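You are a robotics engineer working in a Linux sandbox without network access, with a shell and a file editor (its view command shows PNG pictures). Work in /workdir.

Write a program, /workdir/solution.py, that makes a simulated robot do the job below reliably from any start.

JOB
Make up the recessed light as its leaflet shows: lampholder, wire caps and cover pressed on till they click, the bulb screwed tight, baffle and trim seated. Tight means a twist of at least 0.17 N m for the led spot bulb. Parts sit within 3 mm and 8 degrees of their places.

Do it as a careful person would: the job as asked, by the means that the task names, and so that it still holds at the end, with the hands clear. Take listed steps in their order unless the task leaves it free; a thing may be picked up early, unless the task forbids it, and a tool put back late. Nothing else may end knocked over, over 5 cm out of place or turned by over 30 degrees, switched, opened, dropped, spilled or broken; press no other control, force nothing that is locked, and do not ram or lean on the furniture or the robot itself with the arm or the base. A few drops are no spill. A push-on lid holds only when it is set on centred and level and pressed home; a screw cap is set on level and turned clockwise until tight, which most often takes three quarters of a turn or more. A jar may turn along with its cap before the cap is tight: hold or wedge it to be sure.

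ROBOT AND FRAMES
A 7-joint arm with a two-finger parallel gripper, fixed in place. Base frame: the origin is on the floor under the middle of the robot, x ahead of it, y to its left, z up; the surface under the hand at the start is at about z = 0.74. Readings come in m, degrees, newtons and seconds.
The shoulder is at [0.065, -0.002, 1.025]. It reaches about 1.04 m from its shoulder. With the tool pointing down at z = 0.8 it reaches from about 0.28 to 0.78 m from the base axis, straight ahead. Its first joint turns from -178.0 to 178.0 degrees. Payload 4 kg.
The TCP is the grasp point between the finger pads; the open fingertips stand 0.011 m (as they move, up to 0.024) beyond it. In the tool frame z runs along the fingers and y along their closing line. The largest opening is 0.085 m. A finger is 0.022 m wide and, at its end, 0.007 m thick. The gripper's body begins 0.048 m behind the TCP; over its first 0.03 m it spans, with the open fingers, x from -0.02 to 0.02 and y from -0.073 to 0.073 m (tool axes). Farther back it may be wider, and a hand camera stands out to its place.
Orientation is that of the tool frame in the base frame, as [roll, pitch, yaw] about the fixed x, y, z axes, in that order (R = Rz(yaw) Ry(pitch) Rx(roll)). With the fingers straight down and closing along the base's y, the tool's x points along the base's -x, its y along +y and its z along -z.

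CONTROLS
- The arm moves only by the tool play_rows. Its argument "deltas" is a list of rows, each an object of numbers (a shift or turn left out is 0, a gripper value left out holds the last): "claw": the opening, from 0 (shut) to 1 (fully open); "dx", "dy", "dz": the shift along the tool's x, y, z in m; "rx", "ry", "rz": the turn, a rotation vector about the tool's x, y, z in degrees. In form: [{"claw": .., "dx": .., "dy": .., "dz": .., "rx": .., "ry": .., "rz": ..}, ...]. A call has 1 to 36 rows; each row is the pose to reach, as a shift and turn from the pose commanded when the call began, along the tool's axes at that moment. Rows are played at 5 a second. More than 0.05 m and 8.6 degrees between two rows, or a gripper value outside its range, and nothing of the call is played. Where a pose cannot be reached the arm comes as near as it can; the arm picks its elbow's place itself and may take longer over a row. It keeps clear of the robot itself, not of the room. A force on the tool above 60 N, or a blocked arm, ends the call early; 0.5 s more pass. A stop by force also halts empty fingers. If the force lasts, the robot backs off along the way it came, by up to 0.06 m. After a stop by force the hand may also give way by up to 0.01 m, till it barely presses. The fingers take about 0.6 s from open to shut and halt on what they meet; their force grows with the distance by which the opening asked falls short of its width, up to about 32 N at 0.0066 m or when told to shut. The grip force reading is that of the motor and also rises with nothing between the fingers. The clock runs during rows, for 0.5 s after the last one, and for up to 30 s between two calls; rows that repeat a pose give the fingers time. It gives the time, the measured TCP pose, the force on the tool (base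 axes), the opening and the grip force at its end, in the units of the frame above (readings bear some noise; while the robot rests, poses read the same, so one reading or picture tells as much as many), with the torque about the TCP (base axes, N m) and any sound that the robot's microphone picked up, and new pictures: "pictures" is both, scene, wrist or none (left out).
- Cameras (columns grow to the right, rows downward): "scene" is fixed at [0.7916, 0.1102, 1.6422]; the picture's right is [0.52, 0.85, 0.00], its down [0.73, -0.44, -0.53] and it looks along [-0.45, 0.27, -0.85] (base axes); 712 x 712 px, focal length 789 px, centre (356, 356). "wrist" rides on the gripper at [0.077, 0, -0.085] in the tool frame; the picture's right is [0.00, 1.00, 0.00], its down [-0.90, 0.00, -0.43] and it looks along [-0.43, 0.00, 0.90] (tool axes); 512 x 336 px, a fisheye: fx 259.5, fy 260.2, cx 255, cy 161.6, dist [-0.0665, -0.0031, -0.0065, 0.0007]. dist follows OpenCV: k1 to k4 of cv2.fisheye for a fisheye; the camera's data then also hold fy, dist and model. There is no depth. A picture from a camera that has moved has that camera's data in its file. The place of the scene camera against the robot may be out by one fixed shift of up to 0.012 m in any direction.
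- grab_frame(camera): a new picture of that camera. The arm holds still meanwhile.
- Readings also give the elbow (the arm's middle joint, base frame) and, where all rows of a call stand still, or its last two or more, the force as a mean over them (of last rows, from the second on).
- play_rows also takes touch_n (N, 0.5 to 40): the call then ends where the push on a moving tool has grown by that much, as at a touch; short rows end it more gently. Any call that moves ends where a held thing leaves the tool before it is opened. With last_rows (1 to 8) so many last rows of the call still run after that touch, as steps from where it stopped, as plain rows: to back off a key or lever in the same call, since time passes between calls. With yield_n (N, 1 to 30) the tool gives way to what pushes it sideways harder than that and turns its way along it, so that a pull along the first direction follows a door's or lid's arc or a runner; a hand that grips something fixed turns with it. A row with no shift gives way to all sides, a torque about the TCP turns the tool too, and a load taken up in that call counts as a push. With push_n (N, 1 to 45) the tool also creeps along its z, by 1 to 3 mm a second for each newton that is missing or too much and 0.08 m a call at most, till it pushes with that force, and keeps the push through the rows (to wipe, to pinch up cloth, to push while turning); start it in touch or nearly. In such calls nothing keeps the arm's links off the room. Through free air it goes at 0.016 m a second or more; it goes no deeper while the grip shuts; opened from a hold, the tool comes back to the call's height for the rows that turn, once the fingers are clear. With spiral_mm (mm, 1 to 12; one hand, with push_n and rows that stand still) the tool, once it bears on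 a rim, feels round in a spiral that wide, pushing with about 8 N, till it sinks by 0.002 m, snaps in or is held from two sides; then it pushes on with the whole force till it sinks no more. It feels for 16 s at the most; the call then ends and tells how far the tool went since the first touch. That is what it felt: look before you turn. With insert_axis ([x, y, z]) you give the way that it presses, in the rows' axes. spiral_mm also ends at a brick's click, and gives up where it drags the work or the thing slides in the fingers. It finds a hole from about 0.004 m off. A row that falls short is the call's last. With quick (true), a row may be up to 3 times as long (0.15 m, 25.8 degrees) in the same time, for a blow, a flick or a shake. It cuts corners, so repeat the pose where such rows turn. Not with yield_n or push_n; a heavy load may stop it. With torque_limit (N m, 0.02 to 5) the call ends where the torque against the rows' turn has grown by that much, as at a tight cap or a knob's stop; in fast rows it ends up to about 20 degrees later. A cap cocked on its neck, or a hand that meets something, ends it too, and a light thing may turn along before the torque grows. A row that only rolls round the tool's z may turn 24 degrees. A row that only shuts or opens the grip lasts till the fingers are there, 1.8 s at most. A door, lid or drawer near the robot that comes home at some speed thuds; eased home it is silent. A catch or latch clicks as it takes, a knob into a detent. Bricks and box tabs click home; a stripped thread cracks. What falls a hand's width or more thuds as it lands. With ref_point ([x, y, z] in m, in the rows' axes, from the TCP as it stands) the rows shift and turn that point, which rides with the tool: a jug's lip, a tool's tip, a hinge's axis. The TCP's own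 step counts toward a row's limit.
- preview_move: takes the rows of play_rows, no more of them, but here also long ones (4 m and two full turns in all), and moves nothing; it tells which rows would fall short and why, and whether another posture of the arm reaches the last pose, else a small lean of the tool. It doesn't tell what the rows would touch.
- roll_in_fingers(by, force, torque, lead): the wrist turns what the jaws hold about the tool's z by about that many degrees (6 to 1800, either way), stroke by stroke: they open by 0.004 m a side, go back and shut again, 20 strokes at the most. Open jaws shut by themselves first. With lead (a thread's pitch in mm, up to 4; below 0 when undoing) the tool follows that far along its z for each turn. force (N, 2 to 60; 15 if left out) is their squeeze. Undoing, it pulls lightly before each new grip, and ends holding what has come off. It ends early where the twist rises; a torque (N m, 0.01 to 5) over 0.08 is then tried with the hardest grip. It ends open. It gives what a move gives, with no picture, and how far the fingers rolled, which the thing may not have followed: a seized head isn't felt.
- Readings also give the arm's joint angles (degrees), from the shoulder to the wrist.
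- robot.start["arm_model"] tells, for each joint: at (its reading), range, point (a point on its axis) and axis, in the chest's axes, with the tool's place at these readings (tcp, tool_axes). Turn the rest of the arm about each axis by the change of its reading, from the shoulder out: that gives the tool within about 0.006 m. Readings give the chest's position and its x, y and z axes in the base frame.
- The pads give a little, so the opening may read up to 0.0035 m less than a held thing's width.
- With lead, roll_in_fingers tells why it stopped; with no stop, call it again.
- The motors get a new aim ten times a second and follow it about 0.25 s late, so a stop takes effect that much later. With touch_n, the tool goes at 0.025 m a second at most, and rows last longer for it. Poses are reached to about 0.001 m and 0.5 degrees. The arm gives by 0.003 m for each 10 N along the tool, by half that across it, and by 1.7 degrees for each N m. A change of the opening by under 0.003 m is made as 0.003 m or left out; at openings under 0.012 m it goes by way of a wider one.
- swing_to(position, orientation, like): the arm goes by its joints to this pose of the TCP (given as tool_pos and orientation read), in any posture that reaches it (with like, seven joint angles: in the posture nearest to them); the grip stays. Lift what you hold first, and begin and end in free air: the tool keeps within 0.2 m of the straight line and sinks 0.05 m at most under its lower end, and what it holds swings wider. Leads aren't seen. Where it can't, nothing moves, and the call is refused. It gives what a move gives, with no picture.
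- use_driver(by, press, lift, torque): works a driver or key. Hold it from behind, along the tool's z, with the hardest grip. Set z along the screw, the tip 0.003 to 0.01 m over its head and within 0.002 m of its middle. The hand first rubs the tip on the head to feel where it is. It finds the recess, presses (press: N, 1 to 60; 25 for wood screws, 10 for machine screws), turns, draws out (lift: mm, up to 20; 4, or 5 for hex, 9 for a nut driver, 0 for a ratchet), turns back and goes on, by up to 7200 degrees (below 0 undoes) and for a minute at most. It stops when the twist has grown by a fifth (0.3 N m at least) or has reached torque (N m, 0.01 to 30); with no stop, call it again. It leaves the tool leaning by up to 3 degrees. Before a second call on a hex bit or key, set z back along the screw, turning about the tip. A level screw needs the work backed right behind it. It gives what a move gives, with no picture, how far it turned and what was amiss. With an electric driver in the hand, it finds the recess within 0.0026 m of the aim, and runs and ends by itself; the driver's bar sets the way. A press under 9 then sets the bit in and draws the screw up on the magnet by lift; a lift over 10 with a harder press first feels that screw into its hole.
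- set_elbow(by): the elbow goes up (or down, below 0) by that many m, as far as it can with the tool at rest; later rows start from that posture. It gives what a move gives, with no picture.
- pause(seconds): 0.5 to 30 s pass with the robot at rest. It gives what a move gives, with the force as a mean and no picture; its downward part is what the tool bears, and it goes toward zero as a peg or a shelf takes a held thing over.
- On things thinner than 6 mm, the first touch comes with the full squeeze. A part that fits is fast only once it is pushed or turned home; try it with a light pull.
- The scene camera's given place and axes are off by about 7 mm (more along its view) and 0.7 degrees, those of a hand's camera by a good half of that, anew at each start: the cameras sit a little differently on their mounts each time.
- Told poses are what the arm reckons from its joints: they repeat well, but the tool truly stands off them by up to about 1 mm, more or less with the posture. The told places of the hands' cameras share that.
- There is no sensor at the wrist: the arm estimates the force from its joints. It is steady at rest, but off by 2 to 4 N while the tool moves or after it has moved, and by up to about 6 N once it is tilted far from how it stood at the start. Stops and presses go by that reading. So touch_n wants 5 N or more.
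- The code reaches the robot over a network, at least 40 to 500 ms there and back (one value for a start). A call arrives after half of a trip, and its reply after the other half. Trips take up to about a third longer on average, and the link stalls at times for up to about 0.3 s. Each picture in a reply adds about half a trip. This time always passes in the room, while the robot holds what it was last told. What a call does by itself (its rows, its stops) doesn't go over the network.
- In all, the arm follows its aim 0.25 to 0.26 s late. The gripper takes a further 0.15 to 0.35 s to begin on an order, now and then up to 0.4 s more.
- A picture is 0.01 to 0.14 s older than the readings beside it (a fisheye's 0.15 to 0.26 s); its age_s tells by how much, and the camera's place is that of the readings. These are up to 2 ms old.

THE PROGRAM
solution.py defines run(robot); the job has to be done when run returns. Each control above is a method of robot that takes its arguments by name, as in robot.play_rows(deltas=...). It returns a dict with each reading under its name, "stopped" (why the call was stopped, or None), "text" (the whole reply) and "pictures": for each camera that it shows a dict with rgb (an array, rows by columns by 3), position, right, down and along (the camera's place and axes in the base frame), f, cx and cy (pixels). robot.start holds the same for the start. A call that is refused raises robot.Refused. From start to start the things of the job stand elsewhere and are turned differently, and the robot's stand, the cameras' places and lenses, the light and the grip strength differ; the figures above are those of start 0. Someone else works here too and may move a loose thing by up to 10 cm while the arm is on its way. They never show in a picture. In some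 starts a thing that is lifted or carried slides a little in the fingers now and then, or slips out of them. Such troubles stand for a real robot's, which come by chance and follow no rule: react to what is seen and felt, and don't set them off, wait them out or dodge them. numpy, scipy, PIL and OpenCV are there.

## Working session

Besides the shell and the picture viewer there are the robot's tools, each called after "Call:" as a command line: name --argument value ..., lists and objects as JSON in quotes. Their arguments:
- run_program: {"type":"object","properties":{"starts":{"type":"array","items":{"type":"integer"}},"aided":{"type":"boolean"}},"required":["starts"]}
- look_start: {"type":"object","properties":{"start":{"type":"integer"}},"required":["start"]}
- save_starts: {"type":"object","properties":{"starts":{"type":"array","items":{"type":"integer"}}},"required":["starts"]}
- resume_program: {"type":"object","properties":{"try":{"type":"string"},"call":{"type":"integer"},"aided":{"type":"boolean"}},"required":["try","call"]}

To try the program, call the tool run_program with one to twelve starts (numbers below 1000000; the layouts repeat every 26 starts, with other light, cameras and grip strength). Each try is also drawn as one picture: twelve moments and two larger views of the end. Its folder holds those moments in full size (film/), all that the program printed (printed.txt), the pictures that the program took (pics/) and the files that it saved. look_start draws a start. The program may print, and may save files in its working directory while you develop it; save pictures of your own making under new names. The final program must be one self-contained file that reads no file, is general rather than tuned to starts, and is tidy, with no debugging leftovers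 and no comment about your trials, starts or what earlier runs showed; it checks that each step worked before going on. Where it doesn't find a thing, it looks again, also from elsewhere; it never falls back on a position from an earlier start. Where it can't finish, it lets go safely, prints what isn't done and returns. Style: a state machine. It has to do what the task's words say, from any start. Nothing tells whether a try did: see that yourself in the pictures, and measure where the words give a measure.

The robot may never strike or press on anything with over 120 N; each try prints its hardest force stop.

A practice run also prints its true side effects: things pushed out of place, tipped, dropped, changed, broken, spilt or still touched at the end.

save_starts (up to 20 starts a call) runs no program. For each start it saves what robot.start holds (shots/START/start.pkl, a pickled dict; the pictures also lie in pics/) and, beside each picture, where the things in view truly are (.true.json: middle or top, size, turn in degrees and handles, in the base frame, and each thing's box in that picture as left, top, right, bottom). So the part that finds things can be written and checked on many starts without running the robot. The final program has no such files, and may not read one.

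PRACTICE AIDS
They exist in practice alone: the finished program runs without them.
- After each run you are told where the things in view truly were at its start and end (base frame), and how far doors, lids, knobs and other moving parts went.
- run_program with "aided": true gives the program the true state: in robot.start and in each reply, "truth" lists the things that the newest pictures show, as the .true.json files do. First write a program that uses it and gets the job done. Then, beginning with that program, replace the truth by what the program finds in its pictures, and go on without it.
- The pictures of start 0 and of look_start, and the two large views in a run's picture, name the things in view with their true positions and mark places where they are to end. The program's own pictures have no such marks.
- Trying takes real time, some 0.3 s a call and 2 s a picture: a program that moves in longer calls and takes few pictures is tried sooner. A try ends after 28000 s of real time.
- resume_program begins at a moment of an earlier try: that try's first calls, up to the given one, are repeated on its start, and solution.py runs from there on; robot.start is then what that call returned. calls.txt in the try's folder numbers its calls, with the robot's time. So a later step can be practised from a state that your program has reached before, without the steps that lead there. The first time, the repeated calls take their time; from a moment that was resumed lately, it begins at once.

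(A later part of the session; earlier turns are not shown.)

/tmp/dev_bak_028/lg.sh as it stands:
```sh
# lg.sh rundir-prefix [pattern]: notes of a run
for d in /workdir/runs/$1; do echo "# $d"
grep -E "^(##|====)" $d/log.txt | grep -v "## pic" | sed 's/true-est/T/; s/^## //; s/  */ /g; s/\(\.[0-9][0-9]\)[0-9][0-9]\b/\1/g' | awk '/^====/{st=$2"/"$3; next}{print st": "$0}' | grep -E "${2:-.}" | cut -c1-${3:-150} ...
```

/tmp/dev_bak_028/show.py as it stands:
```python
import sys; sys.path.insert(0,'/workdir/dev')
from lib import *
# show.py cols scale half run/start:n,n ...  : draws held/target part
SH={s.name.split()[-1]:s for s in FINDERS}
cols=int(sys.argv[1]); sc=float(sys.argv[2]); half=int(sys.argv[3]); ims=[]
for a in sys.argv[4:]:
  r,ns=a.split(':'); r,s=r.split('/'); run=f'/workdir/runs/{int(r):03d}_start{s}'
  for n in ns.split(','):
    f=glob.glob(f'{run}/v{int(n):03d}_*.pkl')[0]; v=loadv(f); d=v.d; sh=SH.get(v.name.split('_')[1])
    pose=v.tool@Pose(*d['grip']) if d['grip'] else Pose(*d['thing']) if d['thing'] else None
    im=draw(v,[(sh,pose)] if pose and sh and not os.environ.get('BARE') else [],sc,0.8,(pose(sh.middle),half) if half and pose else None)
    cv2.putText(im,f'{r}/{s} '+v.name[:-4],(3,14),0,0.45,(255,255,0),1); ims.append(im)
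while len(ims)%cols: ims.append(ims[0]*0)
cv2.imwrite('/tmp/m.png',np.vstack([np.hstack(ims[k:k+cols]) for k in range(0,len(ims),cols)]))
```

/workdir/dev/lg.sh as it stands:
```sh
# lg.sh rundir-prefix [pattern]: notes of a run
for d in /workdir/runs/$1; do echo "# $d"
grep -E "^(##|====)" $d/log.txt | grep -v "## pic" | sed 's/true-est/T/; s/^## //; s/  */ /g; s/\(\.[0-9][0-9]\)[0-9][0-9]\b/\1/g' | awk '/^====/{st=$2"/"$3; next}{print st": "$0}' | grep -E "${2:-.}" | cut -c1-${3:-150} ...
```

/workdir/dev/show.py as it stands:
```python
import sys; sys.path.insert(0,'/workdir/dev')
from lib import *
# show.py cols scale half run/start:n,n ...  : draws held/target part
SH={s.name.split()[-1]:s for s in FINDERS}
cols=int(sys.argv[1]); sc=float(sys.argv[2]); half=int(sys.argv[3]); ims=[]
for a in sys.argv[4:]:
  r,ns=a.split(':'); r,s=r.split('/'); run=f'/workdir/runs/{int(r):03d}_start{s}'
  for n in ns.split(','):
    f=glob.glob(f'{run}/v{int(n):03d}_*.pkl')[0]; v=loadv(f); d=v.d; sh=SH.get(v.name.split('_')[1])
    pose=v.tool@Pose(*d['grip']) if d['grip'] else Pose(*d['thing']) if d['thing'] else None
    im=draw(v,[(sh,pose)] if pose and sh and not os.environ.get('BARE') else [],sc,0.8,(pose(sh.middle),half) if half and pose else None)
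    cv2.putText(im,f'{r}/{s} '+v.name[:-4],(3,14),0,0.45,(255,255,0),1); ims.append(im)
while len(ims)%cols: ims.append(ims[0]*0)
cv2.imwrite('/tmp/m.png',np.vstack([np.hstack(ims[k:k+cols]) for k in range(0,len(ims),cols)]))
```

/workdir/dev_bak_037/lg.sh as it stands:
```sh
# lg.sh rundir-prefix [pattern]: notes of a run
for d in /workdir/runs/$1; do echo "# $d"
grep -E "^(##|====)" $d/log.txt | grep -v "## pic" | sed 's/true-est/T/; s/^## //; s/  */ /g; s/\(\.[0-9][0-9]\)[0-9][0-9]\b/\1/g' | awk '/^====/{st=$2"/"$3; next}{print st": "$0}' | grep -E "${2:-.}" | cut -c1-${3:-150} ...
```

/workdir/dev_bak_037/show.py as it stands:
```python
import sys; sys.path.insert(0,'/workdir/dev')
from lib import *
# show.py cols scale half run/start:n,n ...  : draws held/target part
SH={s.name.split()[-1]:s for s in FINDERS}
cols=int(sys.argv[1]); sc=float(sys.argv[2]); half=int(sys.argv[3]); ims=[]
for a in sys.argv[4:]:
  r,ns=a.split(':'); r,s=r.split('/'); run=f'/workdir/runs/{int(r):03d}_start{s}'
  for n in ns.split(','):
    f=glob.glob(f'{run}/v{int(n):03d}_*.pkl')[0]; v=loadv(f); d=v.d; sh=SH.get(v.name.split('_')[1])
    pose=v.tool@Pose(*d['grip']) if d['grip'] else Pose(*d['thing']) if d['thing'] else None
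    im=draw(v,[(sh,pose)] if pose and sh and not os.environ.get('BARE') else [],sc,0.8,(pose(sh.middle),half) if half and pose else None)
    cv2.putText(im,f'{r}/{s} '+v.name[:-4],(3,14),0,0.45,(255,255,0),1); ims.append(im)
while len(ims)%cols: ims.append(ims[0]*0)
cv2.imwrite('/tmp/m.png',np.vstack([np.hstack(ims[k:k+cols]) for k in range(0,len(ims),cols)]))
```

Call:
run_program --starts '[122,123,124,125,126,127,128,129]' --aided true

```text
start 122: the program ran to its end; ended at 252 s after 116 calls; force stops 0; side effects: none; picture: runs/039_start122/film.png
truly, at the start (base frame, m): light baffle middle [0.154, 0.557, 0.758], turned -46.0 degrees; light trim ring middle [0.27, 0.773, 0.749], turned 41.0 degrees; porcelain lampholder middle [0.589, 0.356, 0.759], turned 177.0 degrees; led spot bulb middle [0.507, 0.123, 0.76], turned -15.0 degrees; push-on wire cap middle [0.32, 0.369, 0.747], turned 49.0 degrees; push-on wire cap middle [0.69, 0.316, 0.747], turned 98.0 degrees; push-on wire cap middle [0.582, 0.211, 0.747], turned -127.0 degrees; splice cover middle [0.501, 0.285, 0.745], turned -30.0 degrees
truly, at the end (base frame, m): light baffle middle [0.376, 0.502, 0.826], turned -76.0 degrees; light trim ring middle [0.375, 0.503, 0.846], turned 88.0 degrees; porcelain lampholder middle [0.589, 0.356, 0.759], turned 177.0 degrees; led spot bulb middle [0.507, 0.123, 0.76], turned -15.0 degrees; push-on wire cap middle [0.32, 0.369, 0.747], turned 49.0 degrees; push-on wire cap middle [0.69, 0.316, 0.747], turned 98.0 degrees; push-on wire cap middle [0.582, 0.211, 0.747], turned -127.0 degrees; splice cover middle [0.501, 0.285, 0.745], turned -30.0 degrees; recessed light leaflet middle [0.574, 0.638, 0.873], turned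 -45.0 degrees
The light is made up.

start 123: the program ran to its end; ended at 230 s after 117 calls; force stops 0; side effects: none; picture: runs/039_start123/film.png
truly, at the start (base frame, m): light baffle middle [0.304, 0.304, 0.758], turned -56.0 degrees; light trim ring middle [0.388, 0.469, 0.749], turned -51.0 degrees; porcelain lampholder middle [0.536, 0.415, 0.759], turned 124.0 degrees; led spot bulb middle [0.692, 0.28, 0.76], turned 32.0 degrees; push-on wire cap middle [0.78, 0.165, 0.747], turned 18.0 degrees; push-on wire cap middle [0.577, 0.088, 0.747], turned 7.0 degrees; push-on wire cap middle [0.546, 0.046, 0.747], turned -11.0 degrees; splice cover middle [0.466, 0.134, 0.745], turned -109.0 degrees
truly, at the end (base frame, m): light baffle middle [0.482, 0.326, 0.826], turned -88.0 degrees; light trim ring middle [0.482, 0.326, 0.846], turned -96.0 degrees; porcelain lampholder middle [0.536, 0.415, 0.759], turned 124.0 degrees; led spot bulb middle [0.692, 0.28, 0.76], turned 32.0 degrees; push-on wire cap middle [0.78, 0.165, 0.747], turned 18.0 degrees; push-on wire cap middle [0.577, 0.088, 0.747], turned 7.0 degrees; push-on wire cap middle [0.546, 0.046, 0.747], turned -11.0 degrees; splice cover middle [0.466, 0.134, 0.745], turned -109.0 degrees; recessed light leaflet middle [0.731, 0.483, 0.873], turned -37.0 degrees
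The light is made up.

start 124: the program ran to its end; ended at 509 s after 241 calls; force stops 0; side effects: none; picture: runs/039_start124/film.png
truly, at the start (base frame, m): light baffle middle [0.005, 0.617, 0.758], turned -52.0 degrees; light trim ring middle [0.154, 0.73, 0.749], turned 125.0 degrees; porcelain lampholder middle [0.448, 0.43, 0.759], turned -119.0 degrees; led spot bulb middle [0.488, 0.283, 0.76], turned -14.0 degrees; push-on wire cap middle [0.465, 0.197, 0.747], turned -179.0 degrees; push-on wire cap middle [0.138, 0.481, 0.747], turned -1.0 degrees; push-on wire cap middle [0.163, 0.444, 0.747], turned 174.0 degrees; splice cover middle [0.311, 0.328, 0.745], turned -91.0 degrees
truly, at the end (base frame, m): light baffle middle [0.27, 0.537, 0.826], turned -63.0 degrees; light trim ring middle [0.27, 0.537, 0.846], turned 168.0 degrees; porcelain lampholder middle [0.448, 0.43, 0.759], turned -119.0 degrees; led spot bulb middle [0.488, 0.283, 0.76], turned -14.0 degrees; push-on wire cap middle [0.465, 0.197, 0.747], turned -179.0 degrees; push-on wire cap middle [0.138, 0.481, 0.747], turned -1.0 degrees; push-on wire cap middle [0.163, 0.444, 0.747], turned 174.0 degrees; splice cover middle [0.311, 0.328, 0.745], turned -91.0 degrees; recessed light leaflet middle [0.501, 0.715, 0.873], turned -48.0 degrees
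The light is made up.

start 125: the program ran to its end; ended at 237 s after 122 calls; force stops 0; side effects: none; picture: runs/039_start125/film.png
truly, at the start (base frame, m): light baffle middle [0.063, 0.689, 0.758], turned 133.0 degrees; light trim ring middle [0.244, 0.795, 0.749], turned -51.0 degrees; porcelain lampholder middle [0.442, 0.407, 0.759], turned -99.0 degrees; led spot bulb middle [0.557, 0.374, 0.76], turned -41.0 degrees; push-on wire cap middle [0.537, 0.488, 0.747], turned 0.0 degrees; push-on wire cap middle [0.377, 0.368, 0.747], turned -18.0 degrees; push-on wire cap middle [0.532, 0.315, 0.747], turned -27.0 degrees; splice cover middle [0.665, 0.507, 0.745], turned 84.0 degrees
truly, at the end (base frame, m): light baffle middle [0.339, 0.607, 0.826], turned 135.0 degrees; light trim ring middle [0.338, 0.608, 0.846], turned -65.0 degrees; porcelain lampholder middle [0.442, 0.407, 0.759], turned -99.0 degrees; led spot bulb middle [0.557, 0.374, 0.76], turned -41.0 degrees; push-on wire cap middle [0.537, 0.488, 0.747], turned 0.0 degrees; push-on wire cap middle [0.377, 0.368, 0.747], turned -18.0 degrees; push-on wire cap middle [0.532, 0.315, 0.747], turned -27.0 degrees; splice cover middle [0.665, 0.507, 0.745], turned 84.0 degrees; recessed light leaflet middle [0.479, 0.861, 0.873], turned -41.0 degrees
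The light is made up.

start 126: the program ran to its end; ended at 228 s after 114 calls; force stops 0; side effects: none; picture: runs/039_start126/film.png
truly, at the start (base frame, m): light baffle middle [0.228, 0.447, 0.758], turned 148.0 degrees; light trim ring middle [0.338, 0.633, 0.749], turned 22.0 degrees; porcelain lampholder middle [0.506, 0.259, 0.759], turned 145.0 degrees; led spot bulb middle [0.434, 0.2, 0.76], turned 7.0 degrees; push-on wire cap middle [0.588, 0.323, 0.747], turned -106.0 degrees; push-on wire cap middle [0.617, 0.23, 0.747], turned 130.0 degrees; push-on wire cap middle [0.63, 0.155, 0.747], turned 59.0 degrees; splice cover middle [0.681, 0.379, 0.745], turned -117.0 degrees
truly, at the end (base frame, m): light baffle middle [0.409, 0.466, 0.826], turned 118.0 degrees; light trim ring middle [0.409, 0.466, 0.846], turned -43.0 degrees; porcelain lampholder middle [0.506, 0.259, 0.759], turned 145.0 degrees; led spot bulb middle [0.434, 0.2, 0.76], turned 7.0 degrees; push-on wire cap middle [0.588, 0.323, 0.747], turned -106.0 degrees; push-on wire cap middle [0.617, 0.23, 0.747], turned 130.0 degrees; push-on wire cap middle [0.63, 0.155, 0.747], turned 59.0 degrees; splice cover middle [0.681, 0.379, 0.745], turned -117.0 degrees; recessed light leaflet middle [0.701, 0.621, 0.873], turned -44.0 degrees
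The light is made up.

start 127: the program ran to its end; ended at 227 s after 117 calls; force stops 0; side effects: none; picture: runs/039_start127/film.png
truly, at the start (base frame, m): light baffle middle [0.394, 0.471, 0.758], turned 178.0 degrees; light trim ring middle [0.557, 0.435, 0.749], turned 87.0 degrees; porcelain lampholder middle [0.618, 0.121, 0.759], turned 24.0 degrees; led spot bulb middle [0.59, -0.12, 0.76], turned -160.0 degrees; push-on wire cap middle [0.616, 0.184, 0.747], turned -145.0 degrees; push-on wire cap middle [0.45, -0.075, 0.747], turned 102.0 degrees; push-on wire cap middle [0.402, 0.028, 0.747], turned 107.0 degrees; splice cover middle [0.573, -0.022, 0.745], turned -84.0 degrees; recessed light leaflet middle [0.773, 0.18, 0.873], turned -93.0 degrees
truly, at the end (base frame, m): light baffle middle [0.52, 0.241, 0.826], turned 178.0 degrees; light trim ring middle [0.52, 0.241, 0.846], turned 31.0 degrees; porcelain lampholder middle [0.618, 0.121, 0.759], turned 24.0 degrees; led spot bulb middle [0.59, -0.12, 0.76], turned -160.0 degrees; push-on wire cap middle [0.616, 0.184, 0.747], turned -145.0 degrees; push-on wire cap middle [0.45, -0.075, 0.747], turned 102.0 degrees; push-on wire cap middle [0.402, 0.028, 0.747], turned 107.0 degrees; splice cover middle [0.573, -0.022, 0.745], turned -84.0 degrees; recessed light leaflet middle [0.773, 0.179, 0.873], turned -93.0 degrees
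The light is made up.

start 128: the program ran to its end; ended at 233 s after 119 calls; force stops 0; side effects: none; picture: runs/039_start128/film.png
truly, at the start (base frame, m): light baffle middle [0.356, 0.224, 0.758], turned 113.0 degrees; light trim ring middle [0.436, 0.417, 0.749], turned -139.0 degrees; porcelain lampholder middle [0.671, 0.104, 0.759], turned 111.0 degrees; led spot bulb middle [0.788, -0.039, 0.76], turned 120.0 degrees; push-on wire cap middle [0.654, 0.296, 0.747], turned -126.0 degrees; push-on wire cap middle [0.683, 0.039, 0.747], turned 47.0 degrees; push-on wire cap middle [0.66, -0.127, 0.747], turned 121.0 degrees; splice cover middle [0.821, 0.15, 0.745], turned 17.0 degrees
truly, at the end (base frame, m): light baffle middle [0.551, 0.254, 0.826], turned 84.0 degrees; light trim ring middle [0.552, 0.255, 0.846], turned -170.0 degrees; porcelain lampholder middle [0.671, 0.104, 0.759], turned 111.0 degrees; led spot bulb middle [0.788, -0.039, 0.76], turned 120.0 degrees; push-on wire cap middle [0.654, 0.296, 0.747], turned -126.0 degrees; push-on wire cap middle [0.683, 0.039, 0.747], turned 47.0 degrees; push-on wire cap middle [0.66, -0.127, 0.747], turned 121.0 degrees; splice cover middle [0.821, 0.15, 0.745], turned 17.0 degrees; recessed light leaflet middle [0.812, 0.443, 0.873], turned -48.0 degrees
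The light is made up.

start 129: the program ran to its end; ended at 239 s after 114 calls; force stops 0; side effects: none; picture: runs/039_start129/film.png
truly, at the start (base frame, m): light baffle middle [0.163, 0.469, 0.758], turned -61.0 degrees; light trim ring middle [0.312, 0.622, 0.749], turned -126.0 degrees; porcelain lampholder middle [0.334, 0.244, 0.759], turned 165.0 degrees; led spot bulb middle [0.284, 0.362, 0.763], turned -41.0 degrees; push-on wire cap middle [0.343, 0.317, 0.747], turned -74.0 degrees; push-on wire cap middle [0.594, 0.416, 0.747], turned 1.0 degrees; push-on wire cap middle [0.462, 0.261, 0.747], turned 136.0 degrees; splice cover middle [0.609, 0.247, 0.745], turned -24.0 degrees
truly, at the end (base frame, m): light baffle middle [0.375, 0.432, 0.826], turned -91.0 degrees; light trim ring middle [0.376, 0.432, 0.846], turned -172.0 degrees; porcelain lampholder middle [0.334, 0.244, 0.759], turned 165.0 degrees; led spot bulb middle [0.284, 0.362, 0.763], turned -41.0 degrees; push-on wire cap middle [0.343, 0.317, 0.747], turned -74.0 degrees; push-on wire cap middle [0.594, 0.416, 0.747], turned 1.0 degrees; push-on wire cap middle [0.462, 0.261, 0.747], turned 136.0 degrees; splice cover middle [0.609, 0.247, 0.745], turned -24.0 degrees; recessed light leaflet middle [0.617, 0.611, 0.873], turned -48.0 degrees
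The light is made up.
```

```bash
cd /workdir && sh dev/lg.sh "039*" "!!|move False" 150 | awk '/^#/{n=0} n++<9'
```

```text
# /workdir/runs/039_start122
trim/carry: !! FAULT test drop at [-0.121 0.058 0.124]
trim/examine: !! examined 0.92 [-0.18 0.05 0.00] T [-0.3 1. 1.9] tilt 0/0.6 dyaw 118
# /workdir/runs/039_start123
trim/carry: !! FAULT test drop at [-0.068 0.014 0.125]
trim/examine: !! examined 0.85 [-0.14 0.01 0.01] T [ 0.4 -0.5 2.1] tilt 7/6.3 dyaw -81
# /workdir/runs/039_start124
trim/carry: !! FAULT test drop at [-0.017 0.031 0.125]
trim/examine: !! examined 0.74 [-0.00 0.07 0.07] T [-1.1 0.6 -0.9] tilt 69/69.0 dyaw 72
trim/plan: move False 132.31 28.97 tool [0.29 0.57 0.89] [ 0.27 0.23 -0.93] w 0.01 0.00 0.00 to [0.05 0.61 0.78] [-0.69 0.12 0.70]
trim/pick: !! moved? 0.06
trim/seat: !! FAULT the trim is not seated
trim/examine: !! examined 0.92 [-0.00 0.00 0.10] T [-1.4 0.7 0.8] tilt 11/10.3 dyaw -172
trim/seat: !! FAULT the trim is not seated
trim/examine: !! examined 0.89 [-0.00 0.00 0.10] T [-1.2 1. 0.6] tilt 9/8.4 dyaw 170
# /workdir/runs/039_start125
trim/carry: !! FAULT test drop at [-0.059 0.1 0.125]
trim/examine: !! examined 0.83 [-0.09 0.10 0.01] T [-0.4 0.8 3.3] tilt 12/10.7 dyaw -47
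# /workdir/runs/039_start126
trim/carry: !! FAULT test drop at [-0.067 0.054 0.125]
trim/examine: !! examined 0.82 [-0.10 0.118 0.01] T [-0.8 0. 2.4] tilt 12/10.6 dyaw -10
# /workdir/runs/039_start127
trim/carry: !! FAULT test drop at [-0.046 0.074 0.125]
trim/examine: !! examined 0.82 [-0.11 0.09 0.01] T [-0.8 -0.6 2.7] tilt 12/11.1 dyaw 77
# /workdir/runs/039_start128
trim/carry: !! FAULT test drop at [-0.075 0.072 0.125]
trim/examine: !! examined 0.92 [-0.10 0.10 0.01] T [ 0.9 -0.7 2.8] tilt 12/10.6 dyaw -141
# /workdir/runs/039_start129
trim/carry: !! FAULT test drop at [-0.047 0.111 0.125]
trim/examine: !! examined 0.81 [-0.06 0.13 0.018 ] T [2.3 0.4 1. ] tilt 10/10.8 dyaw -127
```

```bash
cd /workdir; grep -E "^(##|====)" runs/039_start124/log.txt | sed -n '/test drop/,$p' | cut -c1-190 | head -120
```

```text
## !! FAULT test drop at [-0.017  0.031  0.125]
==== trim recover
==== trim examine
## pic v017_trim_examine.pkl
## pic v018_trim_examine.pkl
## pic v019_trim_examine.pkl
## !! examined 0.7426 [-0.0027  0.0724  0.0709] true-est [-1.1  0.6 -0.9] tilt 69/69.0 dyaw 72
==== trim measure
## located [0.3134 0.5833 0.8076] 0.7426 true-est [-1.1  0.6 -0.9] tilt 69/69.0 dyaw 72
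## pic v020_trim_measure.pkl
## measured 0.6836 0.6992 sense  true-est [-0.9  0.7 -0.9] tilt 69/69.0 dyaw 72
## pic v021_trim_measure.pkl
## measured 0.5701 0.6006 sense  true-est [-0.9  0.8 -0.9] tilt 69/69.0 dyaw 72
==== trim plan
## move False 132.3162 28.9723 tool [0.2976 0.5721 0.8917] [ 0.2776  0.2311 -0.9325] w 0.0105 0.0080 0.0050 to [0.0535 0.6105 0.7877] [-0.6964  0.1228  0.7071]
==== trim pick
## pic v022_trim_pick.pkl
## pre q 0.9861 [ 0.1591 -0.1582  0.    ] true-est [-1.   0.9 -0.9] tilt 69/69.0 dyaw 72
## pic v023_trim_pick.pkl
## grip q 0.7656 moved [ 0.     -0.1449 -2.623 ] 0.0000 true-est [-0.9  0.6 -0.9] tilt 69/68.8 dyaw 72
==== trim carry
## way 26 0.0303
## pic v024_trim_carry.pkl
## grip q 0.7500 moved [-0.      0.3068  1.8782] 0.0000 true-est [-1.1  0.4  0.1] tilt 45/45.1 dyaw 60
## slid 1.9 mm 0.0 deg true-est [0.  0.2 1.7] tilt 45/45.1 dyaw 60
## way 2 0.0120
## pic v025_trim_carry.pkl
## grip q 0.7500 moved [-0.     -0.0041  0.4148] 0.0000 true-est [ 0.5 -0.6  0.9] tilt 45/45.1 dyaw 60
==== trim set_down
## landed -3.0068
==== trim locate
## pic v026_trim_locate.pkl
==== trim measure
## located [0.0531 0.601  0.74  ] 1.0000 true-est [-1.1 -0.   0. ] tilt 0/0.0 dyaw -144
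## pic v027_trim_measure.pkl
## measured 0.9173 0.9051 sense  true-est [-1.4  0.5  0. ] tilt 0/0.0 dyaw -144
==== trim plan
## move True 10.8736 9.4306 tool [0.1172 0.6005 0.7664] [ 0.  0. -1.] w 0.0225 0.0080 0.0050 to [0.2697 0.5365 0.837 ] [0. 0. 1.]
==== trim pick
## pic v028_trim_pick.pkl
## pre q 0.0614 [ 0.8179 -2.3135  0.    ] true-est [ -4.3 -47.2   0. ] tilt 0/0.0 dyaw -144
## !! moved? 0.0614
==== trim locate
## pic v029_trim_locate.pkl
==== trim measure
## located [0.051  0.5506 0.74  ] 0.9760 true-est [-1.   0.4  0. ] tilt 0/0.0 dyaw -144
## pic v030_trim_measure.pkl
## measured 0.9167 0.9283 sense  true-est [-1.1  0.7  0. ] tilt 0/0.0 dyaw -144
==== trim plan
## move True 10.6740 9.2204 tool [0.1127 0.5338 0.7664] [ 0.  0. -1.] w 0.0225 0.0080 0.0050 to [0.2697 0.5365 0.837 ] [0. 0. 1.]
==== trim pick
## pic v031_trim_pick.pkl
## pre q 0.8947 [-0.5514  0.7672  0.    ] true-est [-0.6 -0.1  0. ] tilt 0/0.0 dyaw -144
## pic v032_trim_pick.pkl
## grip q 0.7778 moved [0.     0.0197 0.5784] 0.0000 true-est [-0.1 -0.   0.2] tilt 0/0.2 dyaw 142
==== trim carry
## way 17 0.1190
## pic v033_trim_carry.pkl
## grip q 0.7625 moved [-0.      0.1121  0.0398] 0.0000 true-est [ 0.2 -0.3 -0. ] tilt 0/0.1 dyaw 141
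==== trim insert
## landed -0.1884
## pushed -0.1884
==== trim seat
## proud -0.7000 0
## proud -7.4000 0
## !! FAULT the trim is not seated
==== trim recover
==== trim examine
## pic v034_trim_examine.pkl
## pic v035_trim_examine.pkl
## pic v036_trim_examine.pkl
## !! examined 0.9260 [-0.0007  0.0032  0.1092] true-est [-1.4  0.7  0.8] tilt 11/10.3 dyaw -172
==== trim measure
## located [0.2723 0.5407 0.8403] 0.9260 true-est [-1.4  0.7  0.8] tilt 11/10.3 dyaw -172
## pic v037_trim_measure.pkl
## measured 0.9595 0.9677 sense  true-est [-1.6  1.   0.8] tilt 11/10.3 dyaw -172
==== trim plan
## move True 1.1996 0.1021 tool [0.3258 0.5054 0.8666] [ 0.0903  0.1545 -0.9839] w 0.0225 0.0080 0.0050 to [0.2697 0.5365 0.837 ] [0. 0. 1.]
==== trim pick
## pic v038_trim_pick.pkl
## pre q 0.9558 [-0.4843  1.0407  0.    ] true-est [-1.1 -0.1  0.8] tilt 11/10.3 dyaw -172
## pic v039_trim_pick.pkl
## grip q 0.6375 moved [-0.      0.4262 -0.6003] 0.0000 true-est [-0.3  0.8  0.7] tilt 11/10.0 dyaw 127
==== trim carry
## way 4 0.1190
## pic v040_trim_carry.pkl
## grip q 0.5250 moved [0.     0.1407 0.6777] 0.0000 true-est [0.1 1.  0.1] tilt 1/0.2 dyaw 128
## swung q 0.9518 0.0028 1.4842
## swung q 0.9518 0.0028 1.4842
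==== trim insert
## landed 0.4510
## pushed 0.4625
==== trim seat
## proud 3.7000 0
## !! FAULT the trim is not seated
==== trim recover
==== trim examine
## pic v041_trim_examine.pkl
## pic v042_trim_examine.pkl
## pic v043_trim_examine.pkl
## !! examined 0.8907 [-0.0007  0.0043  0.1094] true-est [-1.2  1.   0.6] tilt 9/8.4 dyaw 170
==== trim measure
## located [0.273  0.5411 0.8404] 0.8907 true-est [-1.2  1.   0.6] tilt 9/8.4 dyaw 170
## pic v044_trim_measure.pkl
## measured 0.8750 0.9315 sense  true-est [-1.6  1.3  0.6] tilt 9/8.4 dyaw 170
==== trim plan
## move True 1.2572 0.3048 tool [0.3269 0.5065 0.8673] [ 0.0812  0.1208 -0.9894] w 0.0225 0.0080 0.0050 to [0.2697 0.5365 0.837 ] [0. 0. 1.]
==== trim pick
## pic v045_trim_pick.pkl
## pre q 0.9912 [-0.4549  0.9455  0.    ] true-est [-1.2  0.4  0.6] tilt 9/8.4 dyaw 170
## pic v046_trim_pick.pkl
## grip q 0.6875 moved [-0.      0.4916 -0.6293] 0.0000 true-est [0.2 1.3 0.5] tilt 10/8.4 dyaw 110
==== trim carry
## way 4 0.1190
## pic v047_trim_carry.pkl
## grip q 0.7125 moved [-0.     -0.1823  0.1537] 0.0000 true-est [0.5 0.7 0.2] tilt 1/0.1 dyaw 110
==== trim insert
## landed 2.9427
## pushed 2.2996
==== trim seat
```

```bash
cd /workdir && grep -n "" runs/039_start124/log.txt | sed -n '/landed -0.1884/,/is not seated/p' | cut -c1-260 | head -24; grep -E "^(##|====)" runs/039_start124/log.txt | sed -n '/landed 2.9427/,$p' | cut -c1-170 | head -40;  grep -E "^(##|====)" runs/039_start124/log.txt | grep -A8 "baffle insert"; BARE=1 python3 dev/show.py 3 1 0 39/124:34,35,36,41,42,43
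```

```text
200:## landed -0.1884
201:t: 267.3 | p: [0.3149 0.4916 0.864] | o: [-179.9 -0.1 44.7] | force: [-1.6 -0.5 5.1] | torque: [-0.08 0.16 -0.08] | width: 0.0225 | q: [43.6 47.9 -35.9 77.7 29.0 63.6 -38.7]
202:## pushed -0.1884
203:t: 268.9 | p: [0.3149 0.4915 0.864] | o: [-179.9 0.0 44.7] | force: [-1.1 0.4 0.2] | torque: [-0.02 0.14 -0.1] | width: 0.0323 | q: [43.7 47.9 -35.9 77.6 28.9 63.7 -38.7]
204:t: 270.9 | p: [0.3142 0.4909 0.9053] | o: [-179.9 0.0 44.7] | force: [-0.5 -2.0 -0.5] | torque: [0.38 0.22 -0.16] | width: 0.0323 | q: [43.5 45.0 -36.8 74.7 26.9 68.9 -37.1]
205:==== trim seat
206:t: 272.9 | p: [0.2196 0.5669 0.9235] | o: [179.9 -0.1 15.1] | force: [-2.4 -1.0 0.0] | torque: [0.22 -0.04 -0.1] | width: 0.0323 | q: [61.4 46.6 -28.1 63.7 21.0 74.3 -72.3]
207:t: 274.2 | p: [0.2201 0.5666 0.9236] | o: [180.0 -0.1 15.1] | force: [-2.4 -0.9 0.0] | torque: [0.22 -0.02 -0.1] | width: 0.0 | q: [61.3 46.6 -28.1 63.7 21.0 74.3 -72.2]
208:t: 276.8 | p: [0.2203 0.5669 0.8869] | o: [179.9 -0.1 15.1] | force: [-2.6 0.5 2.6] | torque: [-0.03 -0.2 0.06] | width: 0.0 | q: [60.6 48.9 -28.9 66.9 23.0 69.6 -73.9]
209:t: 278.9 | p: [0.22 0.5668 0.8783] | o: [180.0 -0.1 15.1] | force: [-3.0 -1.7 5.8] | torque: [0.09 -0.11 0.12] | width: 0.0 | q: [60.6 49.3 -28.6 67.7 23.2 68.3 -74.0]
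210:t: 280.5 | p: [0.22 0.5668 0.8783] | o: [180.0 -0.1 15.1] | force: [-3.2 -2.7 8.9] | torque: [0.05 -0.08 0.14] | width: 0.0 | q: [60.6 49.4 -28.6 67.7 23.1 68.3 -74.0]
211:## proud -0.7000 0
212:t: 282.4 | p: [0.2199 0.5663 0.9187] | o: [180.0 -0.1 15.1] | force: [-0.7 1.0 0.1] | torque: [0.09 0.15 -0.13] | width: 0.0 | q: [60.8 47.0 -28.9 64.3 21.8 73.7 -72.8]
213:t: 283.6 | p: [0.2201 0.5669 0.9233] | o: [180.0 -0.1 15.1] | force: [-0.6 -1.5 -0.6] | torque: [0.38 0.08 -0.14] | width: 0.0 | q: [60.9 46.8 -28.9 63.6 21.6 74.5 -72.6]
214:t: 285.5 | p: [0.2485 0.4819 0.9239] | o: [-179.8 0.1 -0.2] | force: [-1.0 0.0 1.1] | torque: [-0.03 0.2 0.07] | width: 0.0 | q: [53.0 36.9 -26.4 81.8 16.9 65.1 -82.1]
215:t: 286.5 | p: [0.2483 0.4822 0.9237] | o: [-179.8 0.1 -0.2] | force: [-1.0 0.1 1.2] | torque: [-0.04 0.19 0.08] | width: 0.0 | q: [53.1 36.9 -26.4 81.7 16.9 65.1 -82.1]
216:t: 289.0 | p: [0.2489 0.4825 0.8869] | o: [179.7 0.2 -0.2] | force: [-1.6 -0.7 1.1] | torque: [0.13 0.02 0.1] | width: 0.0 | q: [53.0 40.0 -26.6 84.0 19.2 60.9 -83.9]
217:t: 291.2 | p: [0.2487 0.4828 0.878] | o: [-179.9 0.1 0.3] | force: [-1.6 -1.5 3.1] | torque: [0.25 -0.04 0.01] | width: 0.0 | q: [52.9 40.3 -26.5 85.2 19.5 58.9 -83.7] | stopped in row 7: TOUCH
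218:t: 292.8 | p: [0.2487 0.4822 0.8716] | o: [-179.9 0.1 0.3] | force: [-2.0 -0.4 1.2] | torque: [0.08 0.02 0.05] | width: 0.0 | q: [53.0 40.8 -26.2 85.7 19.7 58.1 -83.9]
219:## proud -7.4000 0
220:t: 294.7 | p: [0.2484 0.4824 0.9175] | o: [-179.8 0.1 0.3] | force: [-1.4 1.9 -0.1] | torque: [-0.21 -0.1 -0.19] | width: 0.0 | q: [52.7 37.5 -27.1 82.2 17.7 64.4 -82.3]
221:## !! FAULT the trim is not seated
## landed 2.9427
## pushed 2.2996
==== trim seat
## proud 3.6000 0
## !! FAULT the trim is not seated
==== trim recover
==== trim examine
## pic v048_trim_examine.pkl
## pic v049_trim_examine.pkl
## pic v050_trim_examine.pkl
## !! examined 0.9373 [0.0001 0.0019 0.1092] true-est [-1.1  1.2  0.8] tilt 5/4.5 dyaw -147
==== trim measure
## located [0.2715 0.5383 0.8402] 0.9373 true-est [-1.1  1.2  0.8] tilt 5/4.5 dyaw -147
## pic v051_trim_measure.pkl
## measured 0.9357 0.9357 sense  true-est [-1.4  1.6  0.8] tilt 5/4.5 dyaw -147
==== trim plan
## move True 0.7630 0.2016 tool [0.3162 0.4918 0.866 ] [ 0.0486  0.0613 -0.9969] w 0.0225 0.0080 0.0050 to [0.2697 0.5365 0.837 ] [0. 0. 1.]
==== trim pick
## pic v052_trim_pick.pkl
## pre q 0.9298 [-0.6923  1.0606  0.    ] true-est [-0.7  0.5  0.8] tilt 5/4.5 dyaw -147
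## pic v053_trim_pick.pkl
## grip q 0.7375 moved [-0.      0.7356 -3.2228] 0.0000 true-est [0.2 0.  1.9] tilt 5/4.5 dyaw 123
==== trim carry
## way 3 0.1190
## pic v054_trim_carry.pkl
## grip q 0.7625 moved [-0.     0.551  0.415] 0.0000 true-est [0.4 0.2 2.3] tilt 2/0.1 dyaw 123
==== trim insert
## landed 0.3489
## pushed 0.3494
==== trim seat
## proud -0.6000 0
## proud -0.7000 0
## proud -0.9000 0
==== trim advance
==== end retreat
==== end report
==== baffle insert
## landed 0.7326
## pushed 0.4243
==== baffle seat
## proud -0.3000 0
## proud -0.3000 0
## proud -0.2000 0
==== baffle advance
==== trim locate
```

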